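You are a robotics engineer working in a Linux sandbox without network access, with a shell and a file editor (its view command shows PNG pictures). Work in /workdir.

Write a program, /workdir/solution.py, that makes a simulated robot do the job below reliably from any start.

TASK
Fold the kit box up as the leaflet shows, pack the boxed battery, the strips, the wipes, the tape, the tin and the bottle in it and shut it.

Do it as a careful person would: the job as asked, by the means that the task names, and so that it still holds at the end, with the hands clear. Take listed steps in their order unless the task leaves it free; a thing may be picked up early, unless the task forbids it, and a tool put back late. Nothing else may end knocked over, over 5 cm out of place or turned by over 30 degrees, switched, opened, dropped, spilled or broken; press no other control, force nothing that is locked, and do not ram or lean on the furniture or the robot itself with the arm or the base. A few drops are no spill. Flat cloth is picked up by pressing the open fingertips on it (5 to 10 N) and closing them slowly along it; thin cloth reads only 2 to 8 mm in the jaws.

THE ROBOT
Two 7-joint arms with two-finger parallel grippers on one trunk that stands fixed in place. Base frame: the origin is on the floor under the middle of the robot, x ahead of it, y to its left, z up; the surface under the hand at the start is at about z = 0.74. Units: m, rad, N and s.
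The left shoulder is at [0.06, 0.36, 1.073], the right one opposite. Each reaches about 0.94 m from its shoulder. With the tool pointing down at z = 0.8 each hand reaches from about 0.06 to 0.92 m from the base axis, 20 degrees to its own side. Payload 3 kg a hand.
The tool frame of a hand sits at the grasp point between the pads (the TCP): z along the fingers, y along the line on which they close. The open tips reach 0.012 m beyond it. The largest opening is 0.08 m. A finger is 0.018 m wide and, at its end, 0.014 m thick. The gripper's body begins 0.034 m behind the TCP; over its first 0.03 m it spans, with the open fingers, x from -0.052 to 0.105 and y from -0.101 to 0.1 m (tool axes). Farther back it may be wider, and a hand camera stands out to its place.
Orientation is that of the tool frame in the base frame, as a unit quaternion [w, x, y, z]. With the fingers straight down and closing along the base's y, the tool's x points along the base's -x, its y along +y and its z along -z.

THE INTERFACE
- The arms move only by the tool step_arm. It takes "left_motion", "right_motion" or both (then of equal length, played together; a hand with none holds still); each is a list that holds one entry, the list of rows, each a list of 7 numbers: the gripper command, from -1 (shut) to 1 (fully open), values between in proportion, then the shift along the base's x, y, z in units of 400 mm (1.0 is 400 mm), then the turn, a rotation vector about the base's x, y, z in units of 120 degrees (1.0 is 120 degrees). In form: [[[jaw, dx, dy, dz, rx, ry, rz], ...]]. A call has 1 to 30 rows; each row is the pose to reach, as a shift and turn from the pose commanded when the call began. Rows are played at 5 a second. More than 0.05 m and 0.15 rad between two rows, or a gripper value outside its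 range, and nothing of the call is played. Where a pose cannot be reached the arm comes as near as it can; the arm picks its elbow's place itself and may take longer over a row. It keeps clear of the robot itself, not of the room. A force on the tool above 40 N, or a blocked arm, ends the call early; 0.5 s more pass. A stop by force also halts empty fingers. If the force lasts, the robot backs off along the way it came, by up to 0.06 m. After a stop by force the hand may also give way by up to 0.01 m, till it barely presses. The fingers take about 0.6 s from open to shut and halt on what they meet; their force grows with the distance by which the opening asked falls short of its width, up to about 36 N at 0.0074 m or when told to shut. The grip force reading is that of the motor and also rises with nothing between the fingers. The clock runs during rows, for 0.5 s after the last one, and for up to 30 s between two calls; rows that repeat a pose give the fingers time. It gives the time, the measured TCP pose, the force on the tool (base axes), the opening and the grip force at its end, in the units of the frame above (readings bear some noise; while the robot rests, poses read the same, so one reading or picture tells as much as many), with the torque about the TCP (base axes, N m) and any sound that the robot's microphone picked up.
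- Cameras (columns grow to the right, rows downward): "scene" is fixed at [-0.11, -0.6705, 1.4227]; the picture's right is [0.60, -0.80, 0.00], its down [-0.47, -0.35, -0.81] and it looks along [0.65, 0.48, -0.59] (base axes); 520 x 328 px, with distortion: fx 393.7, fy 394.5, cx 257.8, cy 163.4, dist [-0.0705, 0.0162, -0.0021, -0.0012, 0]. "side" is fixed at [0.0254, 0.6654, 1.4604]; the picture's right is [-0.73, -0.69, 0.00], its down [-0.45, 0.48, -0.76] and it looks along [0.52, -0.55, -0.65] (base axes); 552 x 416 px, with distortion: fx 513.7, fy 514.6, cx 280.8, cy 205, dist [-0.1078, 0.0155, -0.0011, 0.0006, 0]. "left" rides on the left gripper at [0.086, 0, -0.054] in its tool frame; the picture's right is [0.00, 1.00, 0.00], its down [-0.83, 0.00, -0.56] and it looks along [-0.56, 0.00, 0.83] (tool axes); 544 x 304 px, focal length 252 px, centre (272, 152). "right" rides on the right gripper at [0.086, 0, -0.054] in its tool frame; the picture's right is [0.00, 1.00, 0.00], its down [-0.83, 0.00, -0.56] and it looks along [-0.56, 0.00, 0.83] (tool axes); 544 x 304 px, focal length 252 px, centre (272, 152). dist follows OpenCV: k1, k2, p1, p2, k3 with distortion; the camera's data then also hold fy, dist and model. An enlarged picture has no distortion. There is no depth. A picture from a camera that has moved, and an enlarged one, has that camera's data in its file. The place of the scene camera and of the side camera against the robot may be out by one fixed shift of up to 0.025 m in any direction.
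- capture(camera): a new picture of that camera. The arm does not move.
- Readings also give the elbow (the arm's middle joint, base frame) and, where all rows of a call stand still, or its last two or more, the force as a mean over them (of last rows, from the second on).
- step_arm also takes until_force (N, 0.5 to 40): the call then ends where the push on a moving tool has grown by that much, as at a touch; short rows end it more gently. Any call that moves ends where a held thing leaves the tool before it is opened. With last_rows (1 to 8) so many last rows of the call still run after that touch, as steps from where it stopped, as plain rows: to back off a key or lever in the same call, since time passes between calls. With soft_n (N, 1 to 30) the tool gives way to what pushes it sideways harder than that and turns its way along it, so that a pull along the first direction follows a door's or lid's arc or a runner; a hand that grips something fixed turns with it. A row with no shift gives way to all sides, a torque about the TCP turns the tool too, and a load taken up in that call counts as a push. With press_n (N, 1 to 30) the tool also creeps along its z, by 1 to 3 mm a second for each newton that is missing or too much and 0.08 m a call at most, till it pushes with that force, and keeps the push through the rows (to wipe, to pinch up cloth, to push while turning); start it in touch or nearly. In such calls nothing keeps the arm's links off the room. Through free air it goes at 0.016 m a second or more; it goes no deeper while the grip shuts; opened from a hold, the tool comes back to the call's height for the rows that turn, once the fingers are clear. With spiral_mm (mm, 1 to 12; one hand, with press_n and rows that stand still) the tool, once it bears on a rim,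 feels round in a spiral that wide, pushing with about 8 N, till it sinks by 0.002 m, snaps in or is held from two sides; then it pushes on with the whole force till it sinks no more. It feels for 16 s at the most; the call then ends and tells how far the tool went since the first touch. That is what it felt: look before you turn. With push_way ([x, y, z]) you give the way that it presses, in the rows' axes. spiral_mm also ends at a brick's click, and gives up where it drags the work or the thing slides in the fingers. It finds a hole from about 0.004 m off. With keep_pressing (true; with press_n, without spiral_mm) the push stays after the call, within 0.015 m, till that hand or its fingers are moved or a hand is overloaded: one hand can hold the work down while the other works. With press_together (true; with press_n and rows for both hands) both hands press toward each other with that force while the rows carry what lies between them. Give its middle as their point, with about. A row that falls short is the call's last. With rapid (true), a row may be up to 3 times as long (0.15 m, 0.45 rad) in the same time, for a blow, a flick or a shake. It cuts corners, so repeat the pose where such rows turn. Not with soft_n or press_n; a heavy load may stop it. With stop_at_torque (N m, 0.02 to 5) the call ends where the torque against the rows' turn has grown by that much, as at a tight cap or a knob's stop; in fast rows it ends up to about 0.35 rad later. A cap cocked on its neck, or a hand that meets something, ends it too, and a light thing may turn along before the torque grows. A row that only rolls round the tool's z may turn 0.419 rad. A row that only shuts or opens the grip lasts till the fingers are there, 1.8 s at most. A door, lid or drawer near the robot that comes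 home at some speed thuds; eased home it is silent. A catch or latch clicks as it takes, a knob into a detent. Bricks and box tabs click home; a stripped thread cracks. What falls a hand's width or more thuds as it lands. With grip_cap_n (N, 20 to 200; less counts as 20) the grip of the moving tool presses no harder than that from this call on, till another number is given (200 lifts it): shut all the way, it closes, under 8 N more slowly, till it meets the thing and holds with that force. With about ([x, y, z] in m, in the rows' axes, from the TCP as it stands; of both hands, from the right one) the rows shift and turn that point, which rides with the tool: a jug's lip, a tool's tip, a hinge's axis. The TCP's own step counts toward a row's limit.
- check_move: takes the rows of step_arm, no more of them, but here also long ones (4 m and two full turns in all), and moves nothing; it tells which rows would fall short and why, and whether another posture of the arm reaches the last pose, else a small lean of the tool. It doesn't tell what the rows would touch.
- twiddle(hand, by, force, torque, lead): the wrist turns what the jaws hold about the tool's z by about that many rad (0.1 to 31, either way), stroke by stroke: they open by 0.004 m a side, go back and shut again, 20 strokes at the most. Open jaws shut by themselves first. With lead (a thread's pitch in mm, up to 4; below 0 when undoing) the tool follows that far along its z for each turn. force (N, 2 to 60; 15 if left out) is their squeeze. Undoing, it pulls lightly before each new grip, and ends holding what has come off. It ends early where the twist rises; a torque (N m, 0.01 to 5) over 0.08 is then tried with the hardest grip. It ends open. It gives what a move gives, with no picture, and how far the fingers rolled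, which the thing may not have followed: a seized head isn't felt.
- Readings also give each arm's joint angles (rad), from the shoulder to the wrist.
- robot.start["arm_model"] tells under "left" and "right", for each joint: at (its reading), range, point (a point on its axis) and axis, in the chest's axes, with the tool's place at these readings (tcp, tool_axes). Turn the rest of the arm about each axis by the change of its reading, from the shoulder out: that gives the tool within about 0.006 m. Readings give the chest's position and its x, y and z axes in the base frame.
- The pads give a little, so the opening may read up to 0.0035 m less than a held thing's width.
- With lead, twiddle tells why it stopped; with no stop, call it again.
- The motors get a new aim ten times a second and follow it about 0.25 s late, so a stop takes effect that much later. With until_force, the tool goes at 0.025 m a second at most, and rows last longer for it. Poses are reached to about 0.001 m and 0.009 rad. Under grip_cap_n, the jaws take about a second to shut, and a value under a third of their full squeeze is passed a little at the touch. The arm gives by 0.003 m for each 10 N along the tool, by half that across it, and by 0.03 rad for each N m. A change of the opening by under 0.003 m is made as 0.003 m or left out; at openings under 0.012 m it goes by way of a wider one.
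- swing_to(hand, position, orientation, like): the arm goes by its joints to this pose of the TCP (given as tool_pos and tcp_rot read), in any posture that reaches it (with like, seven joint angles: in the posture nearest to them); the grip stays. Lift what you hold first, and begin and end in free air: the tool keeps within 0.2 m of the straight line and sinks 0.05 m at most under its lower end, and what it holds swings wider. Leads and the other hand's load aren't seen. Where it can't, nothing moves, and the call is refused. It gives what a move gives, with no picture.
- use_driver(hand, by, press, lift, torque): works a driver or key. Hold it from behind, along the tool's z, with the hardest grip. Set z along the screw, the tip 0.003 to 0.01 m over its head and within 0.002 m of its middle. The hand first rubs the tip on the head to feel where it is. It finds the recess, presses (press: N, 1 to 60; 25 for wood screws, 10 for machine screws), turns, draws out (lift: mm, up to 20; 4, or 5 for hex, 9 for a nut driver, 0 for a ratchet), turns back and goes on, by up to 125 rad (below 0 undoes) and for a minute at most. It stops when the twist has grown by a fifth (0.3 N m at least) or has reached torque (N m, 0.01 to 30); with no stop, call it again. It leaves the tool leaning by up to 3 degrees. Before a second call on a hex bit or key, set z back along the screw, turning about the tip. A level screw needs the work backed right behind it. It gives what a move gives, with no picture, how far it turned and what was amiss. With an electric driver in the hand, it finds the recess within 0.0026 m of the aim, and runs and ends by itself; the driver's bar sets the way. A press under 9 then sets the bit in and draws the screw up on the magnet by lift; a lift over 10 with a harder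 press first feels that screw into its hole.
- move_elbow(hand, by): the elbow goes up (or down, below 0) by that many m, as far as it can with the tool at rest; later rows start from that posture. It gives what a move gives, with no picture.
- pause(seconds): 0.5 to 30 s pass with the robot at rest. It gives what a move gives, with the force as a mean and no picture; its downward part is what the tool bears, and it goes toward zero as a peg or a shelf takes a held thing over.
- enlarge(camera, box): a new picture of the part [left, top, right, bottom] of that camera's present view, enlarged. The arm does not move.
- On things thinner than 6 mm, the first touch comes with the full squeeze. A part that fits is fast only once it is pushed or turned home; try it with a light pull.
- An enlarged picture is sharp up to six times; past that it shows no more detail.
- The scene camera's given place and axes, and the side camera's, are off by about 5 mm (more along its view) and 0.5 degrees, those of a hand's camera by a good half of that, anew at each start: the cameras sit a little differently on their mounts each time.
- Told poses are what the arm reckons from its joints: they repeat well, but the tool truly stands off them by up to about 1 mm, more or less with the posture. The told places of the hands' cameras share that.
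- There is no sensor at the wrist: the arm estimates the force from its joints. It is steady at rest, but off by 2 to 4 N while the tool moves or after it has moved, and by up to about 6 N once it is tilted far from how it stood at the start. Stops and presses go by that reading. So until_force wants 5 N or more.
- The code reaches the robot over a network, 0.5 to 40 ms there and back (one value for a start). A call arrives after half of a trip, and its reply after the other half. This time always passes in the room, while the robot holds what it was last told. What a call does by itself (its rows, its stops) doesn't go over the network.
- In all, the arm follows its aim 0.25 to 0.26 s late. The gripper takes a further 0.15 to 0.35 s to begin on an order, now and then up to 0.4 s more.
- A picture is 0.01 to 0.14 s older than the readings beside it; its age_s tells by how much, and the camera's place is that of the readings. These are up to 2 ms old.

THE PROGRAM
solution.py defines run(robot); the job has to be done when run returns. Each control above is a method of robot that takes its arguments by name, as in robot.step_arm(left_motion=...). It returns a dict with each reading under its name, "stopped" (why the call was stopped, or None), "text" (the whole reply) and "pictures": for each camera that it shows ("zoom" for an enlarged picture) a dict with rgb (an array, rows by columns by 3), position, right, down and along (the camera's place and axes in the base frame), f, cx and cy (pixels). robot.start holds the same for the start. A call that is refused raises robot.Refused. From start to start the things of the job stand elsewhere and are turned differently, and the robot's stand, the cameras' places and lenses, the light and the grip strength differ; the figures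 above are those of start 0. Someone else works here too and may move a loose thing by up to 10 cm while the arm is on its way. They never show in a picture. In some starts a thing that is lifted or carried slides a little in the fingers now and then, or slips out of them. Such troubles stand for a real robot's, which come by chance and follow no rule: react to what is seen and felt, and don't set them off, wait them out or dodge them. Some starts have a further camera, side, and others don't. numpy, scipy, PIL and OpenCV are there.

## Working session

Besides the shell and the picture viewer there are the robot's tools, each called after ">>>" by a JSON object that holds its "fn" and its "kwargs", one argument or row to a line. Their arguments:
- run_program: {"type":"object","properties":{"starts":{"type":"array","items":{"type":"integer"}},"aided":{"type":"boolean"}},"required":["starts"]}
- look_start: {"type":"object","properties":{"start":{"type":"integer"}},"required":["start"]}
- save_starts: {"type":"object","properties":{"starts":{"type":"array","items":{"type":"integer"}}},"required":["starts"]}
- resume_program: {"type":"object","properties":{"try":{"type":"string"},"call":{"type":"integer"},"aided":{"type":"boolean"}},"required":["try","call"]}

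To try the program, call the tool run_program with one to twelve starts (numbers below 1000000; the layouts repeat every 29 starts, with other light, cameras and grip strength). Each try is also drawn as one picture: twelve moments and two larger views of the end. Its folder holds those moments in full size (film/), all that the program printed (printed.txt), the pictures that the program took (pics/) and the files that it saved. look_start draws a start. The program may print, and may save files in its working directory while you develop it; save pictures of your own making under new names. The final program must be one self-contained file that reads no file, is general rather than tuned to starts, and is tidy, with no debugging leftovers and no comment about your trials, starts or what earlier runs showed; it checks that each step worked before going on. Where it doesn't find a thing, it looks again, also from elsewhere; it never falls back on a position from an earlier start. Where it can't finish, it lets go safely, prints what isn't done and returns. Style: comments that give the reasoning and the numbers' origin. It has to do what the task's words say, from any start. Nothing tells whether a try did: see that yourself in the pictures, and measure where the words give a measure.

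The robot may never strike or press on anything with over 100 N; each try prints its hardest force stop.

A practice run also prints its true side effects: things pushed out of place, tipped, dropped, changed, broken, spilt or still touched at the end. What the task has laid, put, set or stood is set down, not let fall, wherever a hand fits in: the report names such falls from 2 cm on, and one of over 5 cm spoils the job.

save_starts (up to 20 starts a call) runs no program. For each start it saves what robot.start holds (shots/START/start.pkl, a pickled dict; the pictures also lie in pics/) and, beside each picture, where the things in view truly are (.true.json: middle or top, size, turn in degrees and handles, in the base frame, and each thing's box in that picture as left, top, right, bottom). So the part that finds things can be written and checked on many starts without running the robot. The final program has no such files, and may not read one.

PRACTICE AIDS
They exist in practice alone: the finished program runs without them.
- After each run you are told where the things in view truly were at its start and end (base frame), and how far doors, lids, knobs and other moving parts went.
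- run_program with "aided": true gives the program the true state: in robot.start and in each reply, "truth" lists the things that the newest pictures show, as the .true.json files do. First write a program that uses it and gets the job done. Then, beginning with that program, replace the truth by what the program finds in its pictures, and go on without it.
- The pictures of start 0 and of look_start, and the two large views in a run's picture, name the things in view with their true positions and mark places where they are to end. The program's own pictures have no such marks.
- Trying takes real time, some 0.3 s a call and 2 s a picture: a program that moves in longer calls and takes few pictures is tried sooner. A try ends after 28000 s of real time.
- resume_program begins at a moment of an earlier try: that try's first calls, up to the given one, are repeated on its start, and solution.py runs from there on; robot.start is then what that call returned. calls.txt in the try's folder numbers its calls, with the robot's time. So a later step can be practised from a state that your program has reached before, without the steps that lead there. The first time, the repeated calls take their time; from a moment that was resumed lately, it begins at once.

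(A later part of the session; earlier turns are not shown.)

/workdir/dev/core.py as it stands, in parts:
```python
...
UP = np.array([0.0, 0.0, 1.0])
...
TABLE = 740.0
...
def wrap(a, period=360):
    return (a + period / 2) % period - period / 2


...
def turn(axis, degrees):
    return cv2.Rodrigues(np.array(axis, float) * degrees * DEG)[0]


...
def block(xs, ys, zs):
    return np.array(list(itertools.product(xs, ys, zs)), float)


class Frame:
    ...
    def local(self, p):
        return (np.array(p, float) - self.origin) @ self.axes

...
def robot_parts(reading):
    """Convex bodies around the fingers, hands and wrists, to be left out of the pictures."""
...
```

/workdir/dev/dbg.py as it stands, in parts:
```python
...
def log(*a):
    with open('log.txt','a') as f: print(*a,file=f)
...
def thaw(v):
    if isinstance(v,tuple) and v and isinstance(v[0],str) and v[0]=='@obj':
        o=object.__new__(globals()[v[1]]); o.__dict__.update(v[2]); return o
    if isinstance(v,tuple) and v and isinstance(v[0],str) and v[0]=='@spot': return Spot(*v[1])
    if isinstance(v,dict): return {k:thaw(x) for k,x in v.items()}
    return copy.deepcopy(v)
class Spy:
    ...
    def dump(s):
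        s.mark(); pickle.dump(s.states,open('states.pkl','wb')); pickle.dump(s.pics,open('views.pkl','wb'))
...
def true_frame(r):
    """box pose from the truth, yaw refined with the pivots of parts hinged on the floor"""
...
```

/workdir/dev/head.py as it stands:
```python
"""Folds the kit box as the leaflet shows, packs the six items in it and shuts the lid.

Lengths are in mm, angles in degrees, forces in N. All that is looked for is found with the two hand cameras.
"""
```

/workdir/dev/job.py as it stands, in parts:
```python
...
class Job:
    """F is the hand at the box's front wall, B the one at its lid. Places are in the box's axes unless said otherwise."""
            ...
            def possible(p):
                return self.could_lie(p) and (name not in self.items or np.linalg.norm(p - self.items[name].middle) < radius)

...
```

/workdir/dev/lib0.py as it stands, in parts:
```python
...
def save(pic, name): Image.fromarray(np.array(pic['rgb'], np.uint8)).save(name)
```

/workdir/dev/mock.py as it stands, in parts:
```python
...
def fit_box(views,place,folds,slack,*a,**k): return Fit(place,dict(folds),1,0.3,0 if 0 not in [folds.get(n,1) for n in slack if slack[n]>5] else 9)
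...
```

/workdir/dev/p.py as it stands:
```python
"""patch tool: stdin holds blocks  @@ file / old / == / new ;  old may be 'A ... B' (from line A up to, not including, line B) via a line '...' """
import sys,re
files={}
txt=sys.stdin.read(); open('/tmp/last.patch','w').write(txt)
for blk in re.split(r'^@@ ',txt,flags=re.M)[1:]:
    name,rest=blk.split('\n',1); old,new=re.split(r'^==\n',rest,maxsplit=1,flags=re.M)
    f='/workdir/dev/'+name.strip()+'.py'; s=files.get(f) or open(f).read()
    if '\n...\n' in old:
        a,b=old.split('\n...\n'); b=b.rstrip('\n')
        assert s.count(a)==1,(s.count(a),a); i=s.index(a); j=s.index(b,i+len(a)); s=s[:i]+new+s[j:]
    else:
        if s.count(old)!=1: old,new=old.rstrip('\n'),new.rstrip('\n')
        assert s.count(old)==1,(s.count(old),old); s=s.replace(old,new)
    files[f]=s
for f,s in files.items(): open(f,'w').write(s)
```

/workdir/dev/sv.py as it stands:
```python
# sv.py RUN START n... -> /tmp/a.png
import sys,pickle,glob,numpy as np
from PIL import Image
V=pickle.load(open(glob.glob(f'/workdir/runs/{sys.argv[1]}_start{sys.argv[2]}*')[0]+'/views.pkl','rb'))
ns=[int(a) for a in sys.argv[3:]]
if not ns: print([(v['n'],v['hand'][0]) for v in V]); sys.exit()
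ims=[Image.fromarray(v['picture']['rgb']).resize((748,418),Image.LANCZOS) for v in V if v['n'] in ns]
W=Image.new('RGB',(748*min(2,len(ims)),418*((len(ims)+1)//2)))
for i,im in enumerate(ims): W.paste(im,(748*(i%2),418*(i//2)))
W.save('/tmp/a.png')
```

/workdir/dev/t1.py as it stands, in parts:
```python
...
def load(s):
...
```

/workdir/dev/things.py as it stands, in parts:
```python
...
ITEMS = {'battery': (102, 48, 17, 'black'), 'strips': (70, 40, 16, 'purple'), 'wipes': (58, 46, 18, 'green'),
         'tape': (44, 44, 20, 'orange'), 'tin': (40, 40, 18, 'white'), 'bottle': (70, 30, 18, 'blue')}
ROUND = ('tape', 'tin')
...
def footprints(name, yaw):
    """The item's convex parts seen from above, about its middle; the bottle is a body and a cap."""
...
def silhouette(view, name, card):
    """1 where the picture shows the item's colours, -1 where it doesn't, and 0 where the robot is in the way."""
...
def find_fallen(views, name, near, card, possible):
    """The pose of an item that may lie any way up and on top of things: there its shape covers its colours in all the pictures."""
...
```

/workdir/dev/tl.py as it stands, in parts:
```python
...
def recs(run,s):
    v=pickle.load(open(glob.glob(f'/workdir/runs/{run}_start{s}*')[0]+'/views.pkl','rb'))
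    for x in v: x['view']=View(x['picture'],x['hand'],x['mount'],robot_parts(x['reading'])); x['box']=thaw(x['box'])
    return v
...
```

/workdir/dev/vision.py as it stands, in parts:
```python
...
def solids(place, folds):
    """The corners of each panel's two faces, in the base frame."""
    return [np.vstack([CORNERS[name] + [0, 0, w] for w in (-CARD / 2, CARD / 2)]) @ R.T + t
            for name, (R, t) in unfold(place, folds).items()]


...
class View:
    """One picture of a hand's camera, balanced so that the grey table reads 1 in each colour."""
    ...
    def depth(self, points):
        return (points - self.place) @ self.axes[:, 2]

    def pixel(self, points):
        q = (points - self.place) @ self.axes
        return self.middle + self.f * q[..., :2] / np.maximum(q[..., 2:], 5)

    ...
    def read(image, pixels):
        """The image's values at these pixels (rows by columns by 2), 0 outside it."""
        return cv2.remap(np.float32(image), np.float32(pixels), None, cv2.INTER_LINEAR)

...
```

```bash
cd /workdir; cat > dev/d4.py <<'E'
"""collects the 4-view looks at fallen items: d4.py RUN.. -> tmp/fallen.pkl"""
exec(open('/workdir/dev/tl.py').read())
D=[]
for run in sys.argv[1:]:
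  for d in sorted(glob.glob(f'/workdir/runs/{run}_start*')):
    V=pickle.load(open(d+'/views.pkl','rb')); S=pickle.load(open(d+'/states.pkl','rb')); last=None
    for m in re.finditer(r'#(\d+) FALLEN (\w+) .*true (\[.*\]) tilt (\d+) \(#(\d+)\)',open(d+'/log.txt').read()):
        n,name=int(m.group(1)),m.group(2); vs=[v for v in V if v['n']<=n][-4:]
        x=[x for v in vs for x in v['truth'] if x['name']==('boxed battery' if name=='battery' else name)]
        if not x or n-1 not in S: continue
        x=x[-1]; key=(name,tuple(np.round(np.array(x['centre'])*200)),x['tilt']//10)
        if key==last: continue
        last=key; D.append(dict(s=d[-4:],n=n,name=name,views=vs,true=x,job=S[n-1]['job']))
pickle.dump(D,open('/workdir/tmp/fallen.pkl','wb')); print(len(D))
E
python3 dev/d4.py 083; cat > dev/d5.py <<'E'
"""offline test of find_fallen"""
exec(open('/workdir/dev/tl.py').read())
from multiprocessing import Pool
cv2.setNumThreads(1)
D=pickle.load(open('/workdir/tmp/fallen.pkl','rb'))
def setup(d):
    j=Job.__new__(Job); j.__dict__.update(thaw(d['job']))
    return j,[View(x['picture'],x['hand'],x['mount'],robot_parts(x['reading'])) for x in d['views']]
def one(d):
    j,views=setup(d); name=d['name']; x=d['true']; t0=time.time()
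    s=j.look_for_fallen(views,name); p=np.array(x['centre'])*1000; t=min(x['tilt'],180-x['tilt'])
    head=f"{d['s']} #{d['n']} {name} {j.box.local(p).round().astype(int).tolist()} {x['tilt']}"
    if not s: return (99,99,0,head+' none')
    e=(s.middle-p)@j.box.axes; tilt=0 if s.tilt is None else np.degrees(np.arccos(min(1,abs(s.tilt[2,2]))))
    return np.linalg.norm(e),abs(tilt-t),s.score,head+f" err {e.round().astype(int).tolist()} tilt {tilt:.0f} yaw {round(wrap(s.yaw-x['yaw'],180))*(name not in ROUND)} score {s.score:.2f} {time.time()-t0:.1f}s"
if __name__=='__main__':
    R=Pool(6).map(one,D)
    for e,t,sc,l in R:
        if e>4 or t>8 or sc<0.7: print(l)
    R=np.array([r[:3] for r in R]); print(len(R),'median',np.median(R,0).round(2),'bad',(R[:,0]>5).sum(),(R[:,1]>10).sum())
E
python3 dev/p.py <<'E'
@@ job
            spot = find_fallen(views, name, near, solids(self.box, self.folds), self.could_lie)
==
            spot = self.look_for_fallen(views, name)
@@ job
    def locate(self, name):
==
    def look_for_fallen(self, views, name):
        return find_fallen(views, name, self.items[name].middle, solids(self.box, self.folds), self.could_lie)

    def locate(self, name):
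E
nproc; python3 dev/d5.py; python3 dev/sv.py 083 1102 659 661 663 665
```

```text
59
2
1101 #397 battery [-40, -26, 11] 0 err [-4, -1, 2] tilt 15 yaw 1 score 0.91 1.9s
1101 #413 battery [-29, -10, 11] 0 err [-3, -1, 3] tilt 16 yaw 0 score 0.90 2.1s
1102 #428 battery [-38, -22, 11] 0 err [0, 1, 5] tilt 27 yaw 1 score 0.83 2.2s
1102 #454 battery [-40, -30, 11] 0 err [-2, 0, 2] tilt 15 yaw 2 score 0.88 2.1s
1102 #470 battery [-40, -14, 11] 0 err [-2, 0, 2] tilt 19 yaw 0 score 0.83 2.2s
1102 #491 battery [-41, -158, 8] 0 err [1, 4, 1] tilt 0 yaw 0 score 0.68 2.2s
1102 #555 wipes [55, 10, 12] 0 err [1, -1, 6] tilt 26 yaw 1 score 0.90 2.0s
1102 #665 tin [43, 68, 23] 100 err [11, -62, -2] tilt 83 yaw 0 score 0.63 2.4s
1102 #679 tin [40, 72, 23] 100 err [13, -84, -2] tilt 87 yaw 0 score 0.63 2.5s
1103 #551 tin [43, 65, 23] 129 err [0, 5, -2] tilt 50 yaw 0 score 0.66 2.6s
1103 #574 tin [-146, 71, 9] 180 err [-3, 8, 11] tilt 90 yaw 0 score 0.64 2.5s
1104 #411 battery [-38, -21, 11] 0 err [-3, 1, 2] tilt 12 yaw 1 score 0.94 2.1s
1106 #426 strips [-167, -43, 32] 5 err [-2, 4, 6] tilt 41 yaw -1 score 0.80 2.1s
1106 #471 strips [-160, -44, 28] 0 err [0, 4, 8] tilt 41 yaw -4 score 0.79 2.1s
1110 #558 bottle [-241, 395, 9] 0 err [204, -418, 13] tilt 80 yaw -85 score 0.52 2.5s
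1111 #433 battery [-48, -131, 24] 52 err [0, 7, -3] tilt 33 yaw -1 score 0.55 2.1s
59 median [2.08 1.78 0.9 ] bad 9 12
```

View /tmp/a.png

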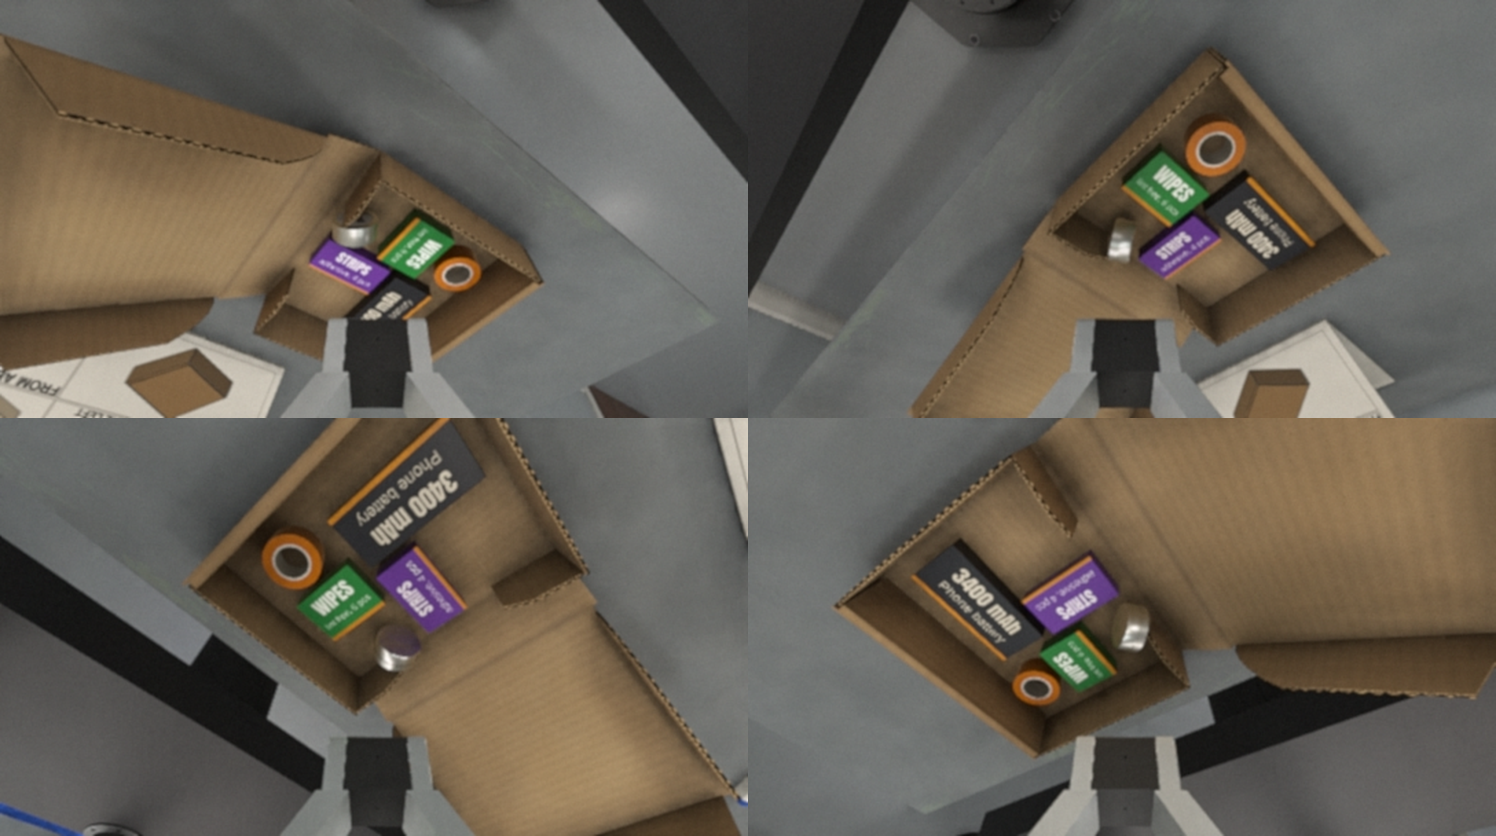

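```bash
cd /workdir; python3 dev/p.py <<'E'
@@ things
def find_fallen(views, name, near, card, possible):
...
def fit_fallen(views, images, name, middle, card):
==
def find_fallen(views, name, near, card, others, possible):
    """The pose of an item that may lie any way up and on top of things: there its shape covers its colours in all the pictures."""
    images, steps, spots = [silhouette(view, name, card) for view in views], np.arange(-360, 361, 6.0), []
    cells = block(near[0] + steps, near[1] + steps, TABLE + np.arange(9, 75, 8)).reshape(len(steps), -1, 3)
    votes = sum(view.read(cv2.blur(np.float32(image > 0), (9, 9)), view.pixel(cells)) for view, image in zip(views, images))
    votes = votes * (possible(cells) & (cells[..., 2] > ground(cells, others) + 4))
    votes -= np.linalg.norm(cells - np.r_[near[:2], TABLE], axis=2) / 1000
    for _ in range(5):
        middle = cells.reshape(-1, 3)[votes.argmax()]
        if votes.max() > 0.5:
            close = {other: spot for other, spot in others.items() if np.linalg.norm(spot.middle - middle) < 110}
            spots.append(fit_fallen(views, images, name, middle, card, close))
        votes[np.linalg.norm(cells - middle, axis=2) < 45] = 0
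    return max(spots, key=lambda spot: spot.score - np.linalg.norm(spot.middle - near) / 1500, default=None)


def ground(points, items):
    """The height of the table under each point, or of the item that lies there, less a rim of 4 mm."""
    height = np.full(points.shape[:-1], TABLE)
    for name, spot in items.items():
        inside = (abs((points - spot.middle) @ turn(UP, spot.yaw))[..., :2] < np.array(ITEMS[name][:2]) / 2 - 4).all(-1)
        height[inside] = np.maximum(height[inside], spot.middle[2] + ITEMS[name][2] / 2 - 1)
    return height


@@ things
def fit_fallen(views, images, name, middle, card):
==
def fit_fallen(views, images, name, middle, card, others):
@@ things
    # The tin's side mirrors its surroundings, and the bottle's is grey below its middle.
...
    def improved(pose, step):
==
    length, width = ITEMS[name][:2]
    # The bottle is grey below its middle.
    parts = [np.vstack([part - half * (name != 'bottle'), part + half]) for part in footprints(name, 0)]
    body = np.vstack([np.vstack(footprints(name, 0)) * size + half * s for size in (1, 0.5) for s in (1, -1)])

    def shapes(p, R):
        shown = parts
        if name == 'tin':
            # The tin is a mirror: only what faces up is bright.
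            rim = parts[0] * (1, 1, 0) @ R[2] / (width / 2)
            shown = [parts[0][(rim > T1) | (parts[0][:, 2] > 0) & (R[2, 2] > T2)]]
        for view, corner, scale, image in windows:
            shape = np.zeros(image.shape, np.uint8)
            for part in shown:
                cv2.fillConvexPoly(shape, cv2.convexHull(np.int32((view.pixel(part @ R.T + p) - corner) / scale * 16)), 1, shift=4)
            yield shape, image

    def rated(p, R):
        # Nothing sinks into what bears it. Where the pictures leave it open, the item is taken to lie low and flat.
        R = R if R[2, 2] >= 0 else R @ turn([1, 0, 0], 180)
        points = body @ R.T + p
        foot, tilt = (points[:, 2] - ground(points, others)).min(), min(np.hypot(*R[2, :2]), T4)
        doubt = max(T5 * foot, -40 * foot) + T3 * length * width * tilt
        return sum(np.vdot(shape, image) for shape, image in shapes(p, R)) - doubt, p, R

@@ job
        return find_fallen(views, name, self.items[name].middle, solids(self.box, self.folds), self.could_lie)
==
        others = {other: spot for other, spot in self.items.items() if other != name and other not in self.dropped}
        return find_fallen(views, name, self.items[name].middle, solids(self.box, self.folds), others, self.could_lie)
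E
sed -i 's/^cv2.setNumThreads(1)/cv2.setNumThreads(1)\nT1,T2,T3,T4,T5=0.35,0.35,0.1,1,2\nfor a in sys.argv[1:]: exec(a)/; s/Pool(6)/Pool(2)/' dev/d5.py; time python3 dev/d5.py; python3 dev/d5.py T3=0.25 T4=0.4 T5=8
```

```text
1101 #397 battery [-40, -26, 11] 0 err [-3, -2, 2] tilt 12 yaw 1 score 0.91 0.8s
1101 #413 battery [-29, -10, 11] 0 err [-2, -1, 1] tilt 10 yaw 1 score 0.90 0.7s
1102 #428 battery [-38, -22, 11] 0 err [-2, -1, 3] tilt 13 yaw 1 score 0.81 0.7s
1102 #454 battery [-40, -30, 11] 0 err [-3, -1, 2] tilt 10 yaw -2 score 0.88 0.7s
1102 #470 battery [-40, -14, 11] 0 err [-1, -1, 2] tilt 18 yaw 2 score 0.83 0.7s
1102 #491 battery [-41, -158, 8] 0 err [1, 4, 1] tilt 0 yaw 0 score 0.68 0.7s
1102 #555 wipes [55, 10, 12] 0 err [1, 1, 4] tilt 10 yaw 0 score 0.90 0.8s
1102 #665 tin [43, 68, 23] 100 err [0, 1, 2] tilt 71 yaw 0 score 0.68 1.1s
1102 #679 tin [40, 72, 23] 100 err [1, -1, 1] tilt 70 yaw 0 score 0.67 1.1s
1103 #551 tin [43, 65, 23] 129 err [0, 1, -6] tilt 20 yaw 0 score 0.63 1.1s
1103 #574 tin [-146, 71, 9] 180 err [0, 1, 0] tilt 0 yaw 0 score 0.66 1.0s
1104 #411 battery [-38, -21, 11] 0 err [-2, 0, 2] tilt 10 yaw -1 score 0.94 0.7s
1104 #563 wipes [-28, -64, 37] 63 err [0, 1, 1] tilt 52 yaw 0 score 0.92 0.8s
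1106 #426 strips [-167, -43, 32] 5 err [-2, 4, 6] tilt 39 yaw -3 score 0.80 0.7s
1106 #471 strips [-160, -44, 28] 0 err [-1, 4, 8] tilt 38 yaw -1 score 0.80 0.8s
1110 #558 bottle [-241, 395, 9] 0 err [203, -408, 22] tilt 90 yaw -85 score 0.49 1.2s
1111 #433 battery [-48, -131, 24] 52 err [1, 7, -7] tilt 19 yaw -5 score 0.53 0.7s
1112 #691 tin [-20, 14, 29] 2 err [0, 1, 4] tilt 33 yaw 0 score 0.78 1.1s
59 median [2.04 1.98 0.9 ] bad 5 13
1101 #397 battery [-40, -26, 11] 0 err [-3, -2, 2] tilt 8 yaw 1 score 0.90 0.7s
1102 #491 battery [-41, -158, 8] 0 err [1, 4, 1] tilt 0 yaw 0 score 0.68 0.7s
1102 #665 tin [43, 68, 23] 100 err [3, 2, 0] tilt 77 yaw 0 score 0.66 1.2s
1102 #679 tin [40, 72, 23] 100 err [1, -1, 1] tilt 70 yaw 0 score 0.67 1.1s
1103 #551 tin [43, 65, 23] 129 err [0, 1, -6] tilt 20 yaw 0 score 0.63 1.2s
1103 #574 tin [-146, 71, 9] 180 err [0, 1, 0] tilt 0 yaw 0 score 0.66 1.1s
1106 #426 strips [-167, -43, 32] 5 err [-1, 5, 7] tilt 43 yaw 0 score 0.79 0.7s
1106 #471 strips [-160, -44, 28] 0 err [1, 4, 8] tilt 45 yaw -3 score 0.78 0.8s
1110 #558 bottle [-241, 395, 9] 0 err [203, -408, 22] tilt 90 yaw -85 score 0.49 1.2s
1111 #433 battery [-48, -131, 24] 52 err [0, 7, -13] tilt 0 yaw -4 score 0.49 0.7s
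59 median [1.96 0.67 0.89] bad 5 6
real	0m28.280s
user	0m52.649s
sys	0m0.593s
```

```bash
cd /workdir; cat > dev/d6.py <<'E'
"""d6.py START:N ... -> /tmp/a.png crops with silhouettes"""
import sys; A=sys.argv[1:]; sys.argv=sys.argv[:1]; __name__='x'
exec(open('/workdir/dev/d5.py').read())
rows=[]
for a in A:
    d=[d for d in D if f"{d['s']}:{d['n']}"==a][0]; j,views=setup(d); p=np.array(d['true']['centre'])*1000; row=[]
    for v in views:
        sc=0.55*v.f/v.depth(p); g=np.stack(np.meshgrid(*[np.arange(-150,150)]*2),-1)*sc+v.pixel(p)
        im=np.uint8(np.clip(v.read(v.rgb,g)*120,0,255)); m=np.uint8(v.read(silhouette(v,d['name'],solids(j.box,j.folds)),g)>0)
        cv2.drawContours(im,cv2.findContours(m,cv2.RETR_LIST,cv2.CHAIN_APPROX_NONE)[0],-1,(255,0,0),1); row.append(im)
    rows.append(np.hstack(row))
Image.fromarray(np.vstack(rows)).save('/tmp/a.png')
E
python3 dev/d6.py 1111:433 1103:551 1101:397 1103:596
```

```text
Traceback (most recent call last):
  File "/workdir/dev/d6.py", line 6, in <module>
    d=[d for d in D if f"{d['s']}:{d['n']}"==a][0]; j,views=setup(d); p=np.array(d['true']['centre'])*1000; row=[]
      ~~~~~~~~~~~~~~~~~~~~~~~~~~~~~~~~~~~~~~~~~^^^
IndexError: list index out of range
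```

View /tmp/a.png

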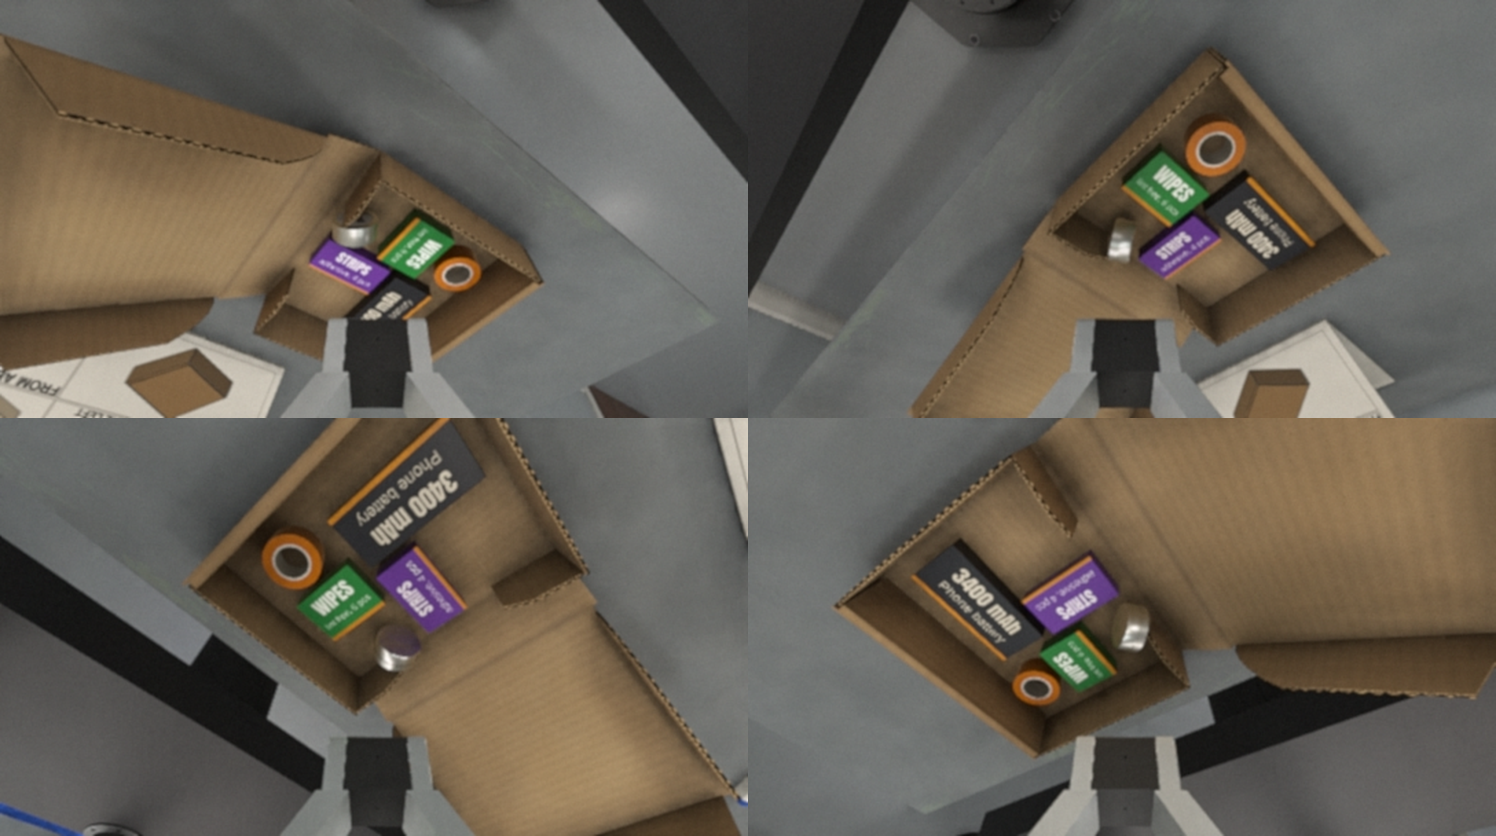

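```bash
cd /workdir; python3 dev/d6.py 1111:433 1103:551 1101:397 1103:574; grep -A12 "#596 FALLEN" runs/083_start1103/log.txt | cut -c1-150
```

```text
#596 FALLEN tin score 0.82 err [-0.0, 1.0, 1.0] tilt 0 yaw  true [-177.0, 71.0, 9.0] tilt 180 (#596)
plan [516.  48.] 180 [] 0.0
#599 check share 0.91 +-0.6 moved [-0.3, 0.4],0.0 err [0.4, -0.5],0.2
#601 pinched: t=1050 r(109.2,-14.8,31.4) F(-1,0,0) op2.8 off(1,-1,-0d,tilt4) back=33
#602 slid: t=1053 r(109.5,-15.0,32.1) F(-0,-2,-1) op2.8 off(1,0,0d,tilt4) 
#608 inspect share 0.96 +-0.4 moved [0.5, 0.6],-0.2 err [0.5, -0.4],0.2 top=88/91 inner=92/88 near wing=96/88
plan [516.  47.] 180 [] -10.0
aside tin [738.         -50.66405132 749.        ] 0 0.8653667548377455
grasp tin [651. -52. 749.] 0 cost 4.9 right 180 62 2.2 False
  seen tin [] ([-136.0, 100.0, 9.0], 180)
grasp tin [652. -52. 749.] 0 cost 4.9 right 180 62 2.2 False
  seen tin [] ([-136.0, 100.0, 9.0], 180)
grasp tin [652. -52. 749.] 0 cost 4.9 right 180 62 2.2 False
```

View /tmp/a.png

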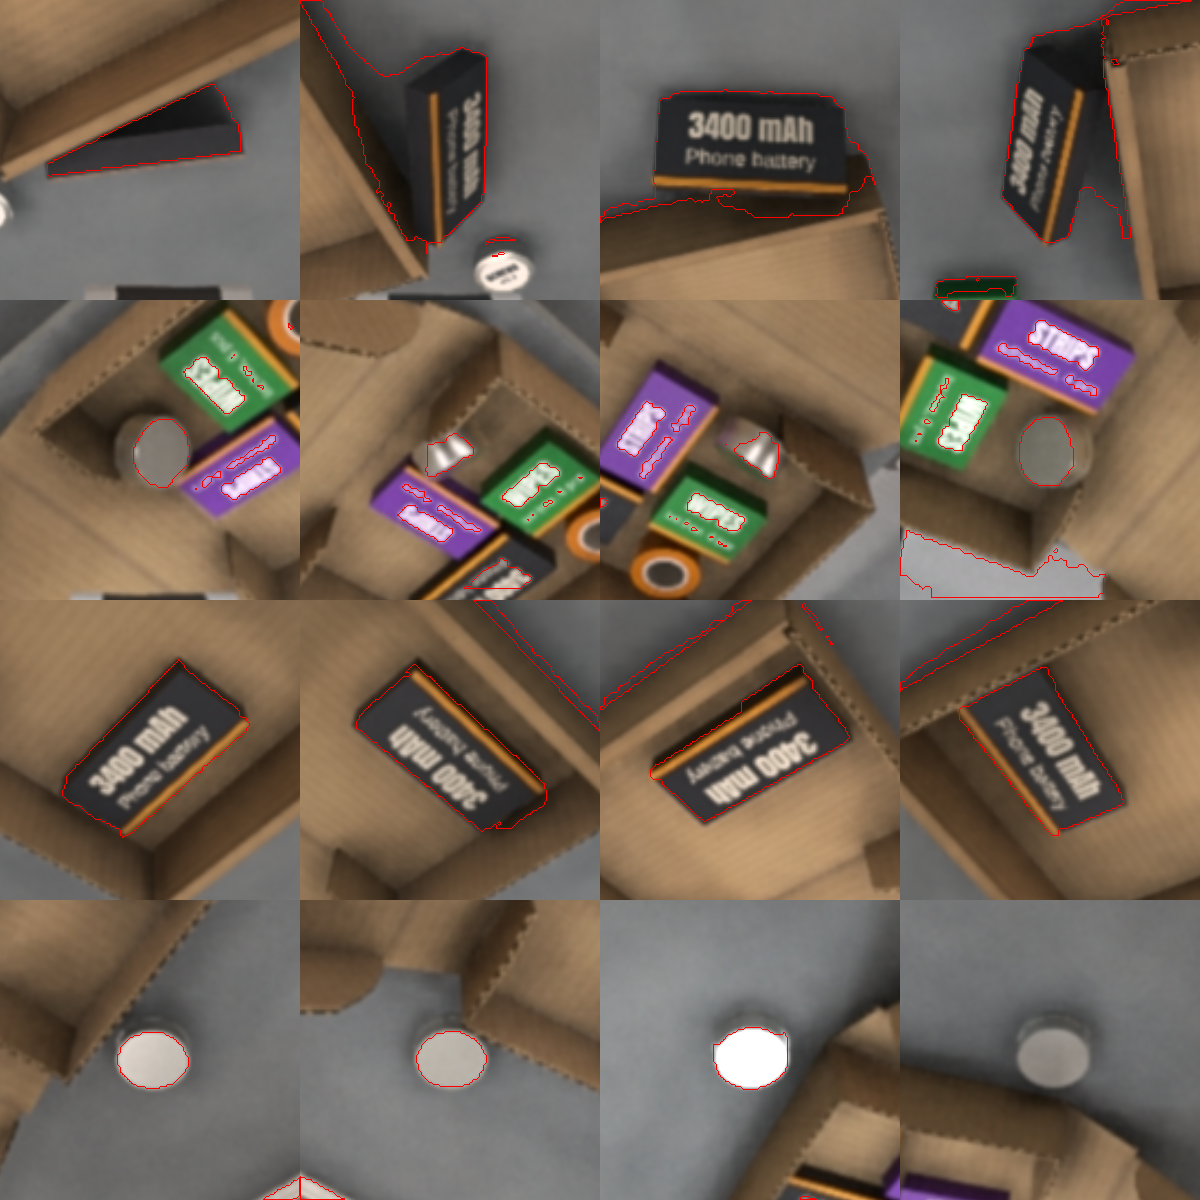

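```bash
cd /workdir; cat > /tmp/e.py <<'E'
exec(open('/workdir/dev/tl.py').read())
out=[]
for s in (1101,1104,1105,1106,1107,1110,1111,1112):
    V={v['n']:v for v in recs('083',s)}; L=open(f'/workdir/runs/083_start{s}/log.txt').read(); L=L[L.index('==== battery'):]
    if '==== count' in L: L=L[:L.index('==== count')]
    for m in re.finditer(r'#(\d+) check share ([\d.]+) .*err \[(.*), (.*)\],(.*)',L):
        n=int(m.group(1)); vs=[V[k] for k in (n-1,n) if k in V]
        if len(vs)<2: continue
        v=max(vs,key=lambda v:v['view'].place[2]); ts=vs[0]['truth']+vs[1]['truth']
        if not any(x['name']=='kit box' for x in ts): continue
        T=true_frame({'truth':ts}); f=fit_box([v['view']],v['box'],v['folds'],{k:1 for k in v['folds']},reaches=(12,6,4,3),off=3)
        out.append([*T.local(v['box'].origin)[:2],*T.local(f.place.origin)[:2],wrap(f.place.yaw-T.yaw),f.share,float(m.group(3)),float(m.group(4)),float(m.group(5)),float(m.group(2))])
o=np.array(out); print(len(o)); print('before u v | parked u v yaw share | both u v yaw share'); print('rms',np.sqrt((o**2).mean(0)).round(2)); print('max',abs(o).max(0).round(1)); print('min',abs(o).min(0).round(2))
E
python3 /tmp/e.py; for f in 079_start298 081_start382 081_start390; do grep -A4 -B1 "box has moved" runs/$f/log.txt | cut -c1-140 | head -7; done
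```

```text
46
before u v | parked u v yaw share | both u v yaw share
rms [0.79 0.87 0.99 1.18 0.31 0.95 0.89 0.89 0.3  0.88]
max [2.2 2.1 2.4 2.7 0.7 1.  2.2 2.3 1.  1. ]
min [0.   0.   0.   0.02 0.01 0.78 0.1  0.   0.   0.69]
#566 check share 0.52 +-1.1 moved [-0.5, -0.9],0.2 err [0.3, -0.5],0.2
!!!! UPSET Upset('the box has moved') ['shut', 'check']
==== lid #566 t=979
#573 inspect share 0.98 +-0.5 moved [0.1, 0.1],-0.0 err [0.8, 0.4],0.2 inner=92/89 flap=75/70 near wing=96/88
lid slope 183.5 0.1
plan [533.  37.] 180 [] -10.0
#102 check share 0.52 +-1.0 moved [-0.0, 0.5],-0.2 err [1.8, 1.0],-0.5
!!!! UPSET Upset('the box has moved') ['fold_ear', 'hold_for', 'check']
==== near front ear #102 t=168
#109 inspect share 0.97 +-0.4 moved [-0.4, -0.1],0.0 err [1.5, 0.4],0.1 near front ear=-20/-21
plan [474. -22.] 186 [] -4.0
#112 check share 0.91 +-0.4 moved [0.6, -0.2],-0.0 err [2.2, 0.3],-0.0
--
#543 check share 0.33 +-0.8 moved [-1.6, -1.6],-0.1 err [-0.7, -0.4],-0.6
!!!! UPSET Upset('the box has moved') ['pack', 'set_down', 'check']
==== tape #543 t=946
#553 inspect share 0.94 +-0.5 moved [-0.2, 0.3],0.0 err [0.8, 1.5],-0.5 flap=73/74 near wing=96/88 back=29 lid=-2/1
plan [533.  89.] 180 [] -9.8
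grasp tape [709.   3. 750.] 0 cost 0.0 left 180 66.0 True
--
```

```bash
cd /workdir; ls; ls dev; wc -l dev/*.py; cat dev/mk.sh; cat dev/final.py
```

```text
dev
pics
runs
shots
solution.py
start0
tmp
allmock.sh
chunks.py
cm.py
core.py
core_v1.py
d1.py
d2.py
d3.py
d4.py
d5.py
d6.py
data.py
dbg.py
ears.py
f1.py
final.py
head.py
j1.py
job.py
job_v1.py
job_v2a.py
job_v2b.py
job_v3_straddle.py
job_v4.py
l.sh
last.sh
layouts.py
lg.sh
lib0.py
mk.sh
mock.py
mont.py
ortho.py
overview.py
p.py
packopt.py
packopt2.py
piv.py
plan.py
solution_082.py
sv.py
t1.py
t10.py
t11.py
t12.py
t13.py
t14.py
t15.py
t16.py
t17.py
t18.py
t19.py
t2.py
t20.py
t21.py
t3.py
t4.py
t5.py
t6.py
t7.py
t8.py
t9.py
things.py
tl.py
tt.py
vision.py
x.py
x1.py
x2.py
x3.py
x4.py
x5.py
x6.py
x7.py
xc.py
xc2.py
xd.py
xw.py
    36 dev/chunks.py
    12 dev/cm.py
   273 dev/core.py
   160 dev/core_v1.py
    23 dev/d1.py
    13 dev/d2.py
    17 dev/d3.py
    14 dev/d4.py
    22 dev/d5.py
    12 dev/d6.py
    17 dev/data.py
   146 dev/dbg.py
    11 dev/ears.py
    15 dev/f1.py
    12 dev/final.py
     4 dev/head.py
     9 dev/j1.py
  1126 dev/job.py
   304 dev/job_v1.py
   804 dev/job_v2a.py
   845 dev/job_v2b.py
   975 dev/job_v3_straddle.py
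   991 dev/job_v4.py
    17 dev/layouts.py
    53 dev/lib0.py
    56 dev/mock.py
    13 dev/mont.py
    23 dev/ortho.py
    11 dev/overview.py
    15 dev/p.py
    49 dev/packopt.py
    49 dev/packopt2.py
    14 dev/piv.py
   120 dev/plan.py
  1757 dev/solution_082.py
    10 dev/sv.py
    41 dev/t1.py
     9 dev/t10.py
    14 dev/t11.py
     9 dev/t12.py
    15 dev/t13.py
    12 dev/t14.py
    26 dev/t15.py
    15 dev/t16.py
    19 dev/t17.py
    15 dev/t18.py
    13 dev/t19.py
    10 dev/t2.py
    13 dev/t20.py
    12 dev/t21.py
    15 dev/t3.py
    32 dev/t4.py
    12 dev/t5.py
    13 dev/t6.py
    15 dev/t7.py
    25 dev/t8.py
    28 dev/t9.py
   278 dev/things.py
    24 dev/tl.py
     6 dev/tt.py
   255 dev/vision.py
     5 dev/x.py
    17 dev/x1.py
    24 dev/x2.py
    14 dev/x3.py
    21 dev/x4.py
    30 dev/x5.py
    15 dev/x6.py
    12 dev/x7.py
    15 dev/xc.py
    24 dev/xc2.py
    26 dev/xd.py
     3 dev/xw.py
  9160 total
#!/bin/bash
cd /workdir; cat dev/core.py dev/dbg.py dev/vision.py dev/things.py dev/plan.py dev/job.py dev/x.py > solution.py; python3 -c "exec(open('solution.py').read())"; python3 -m pyflakes solution.py 2>/dev/null | grep -i undefined; date +%T
"""builds the clean solution.py"""
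import re
s=open('/workdir/dev/head.py').read()
for f in ('core','vision','things','plan','job'):
    for l in open(f'/workdir/dev/{f}.py'):
        if l.rstrip().endswith('# DEV'): continue
        s+=re.sub(r'^(\s*)#F ',r'\1',l)
s=s.rstrip('\n')+'\n\n\ndef run(robot):\n    Job(robot).work()\n'
assert not re.search(r'\b(log|show|seen|keep|item_seen|fallen_seen|peek|zoom)\(',s) and 'DEV' not in s
open('/workdir/solution.py','w').write(s)
exec(compile(s,'solution.py','exec'),{})
print(len(s.splitlines()),'lines; longest',max(map(len,s.splitlines())))
```

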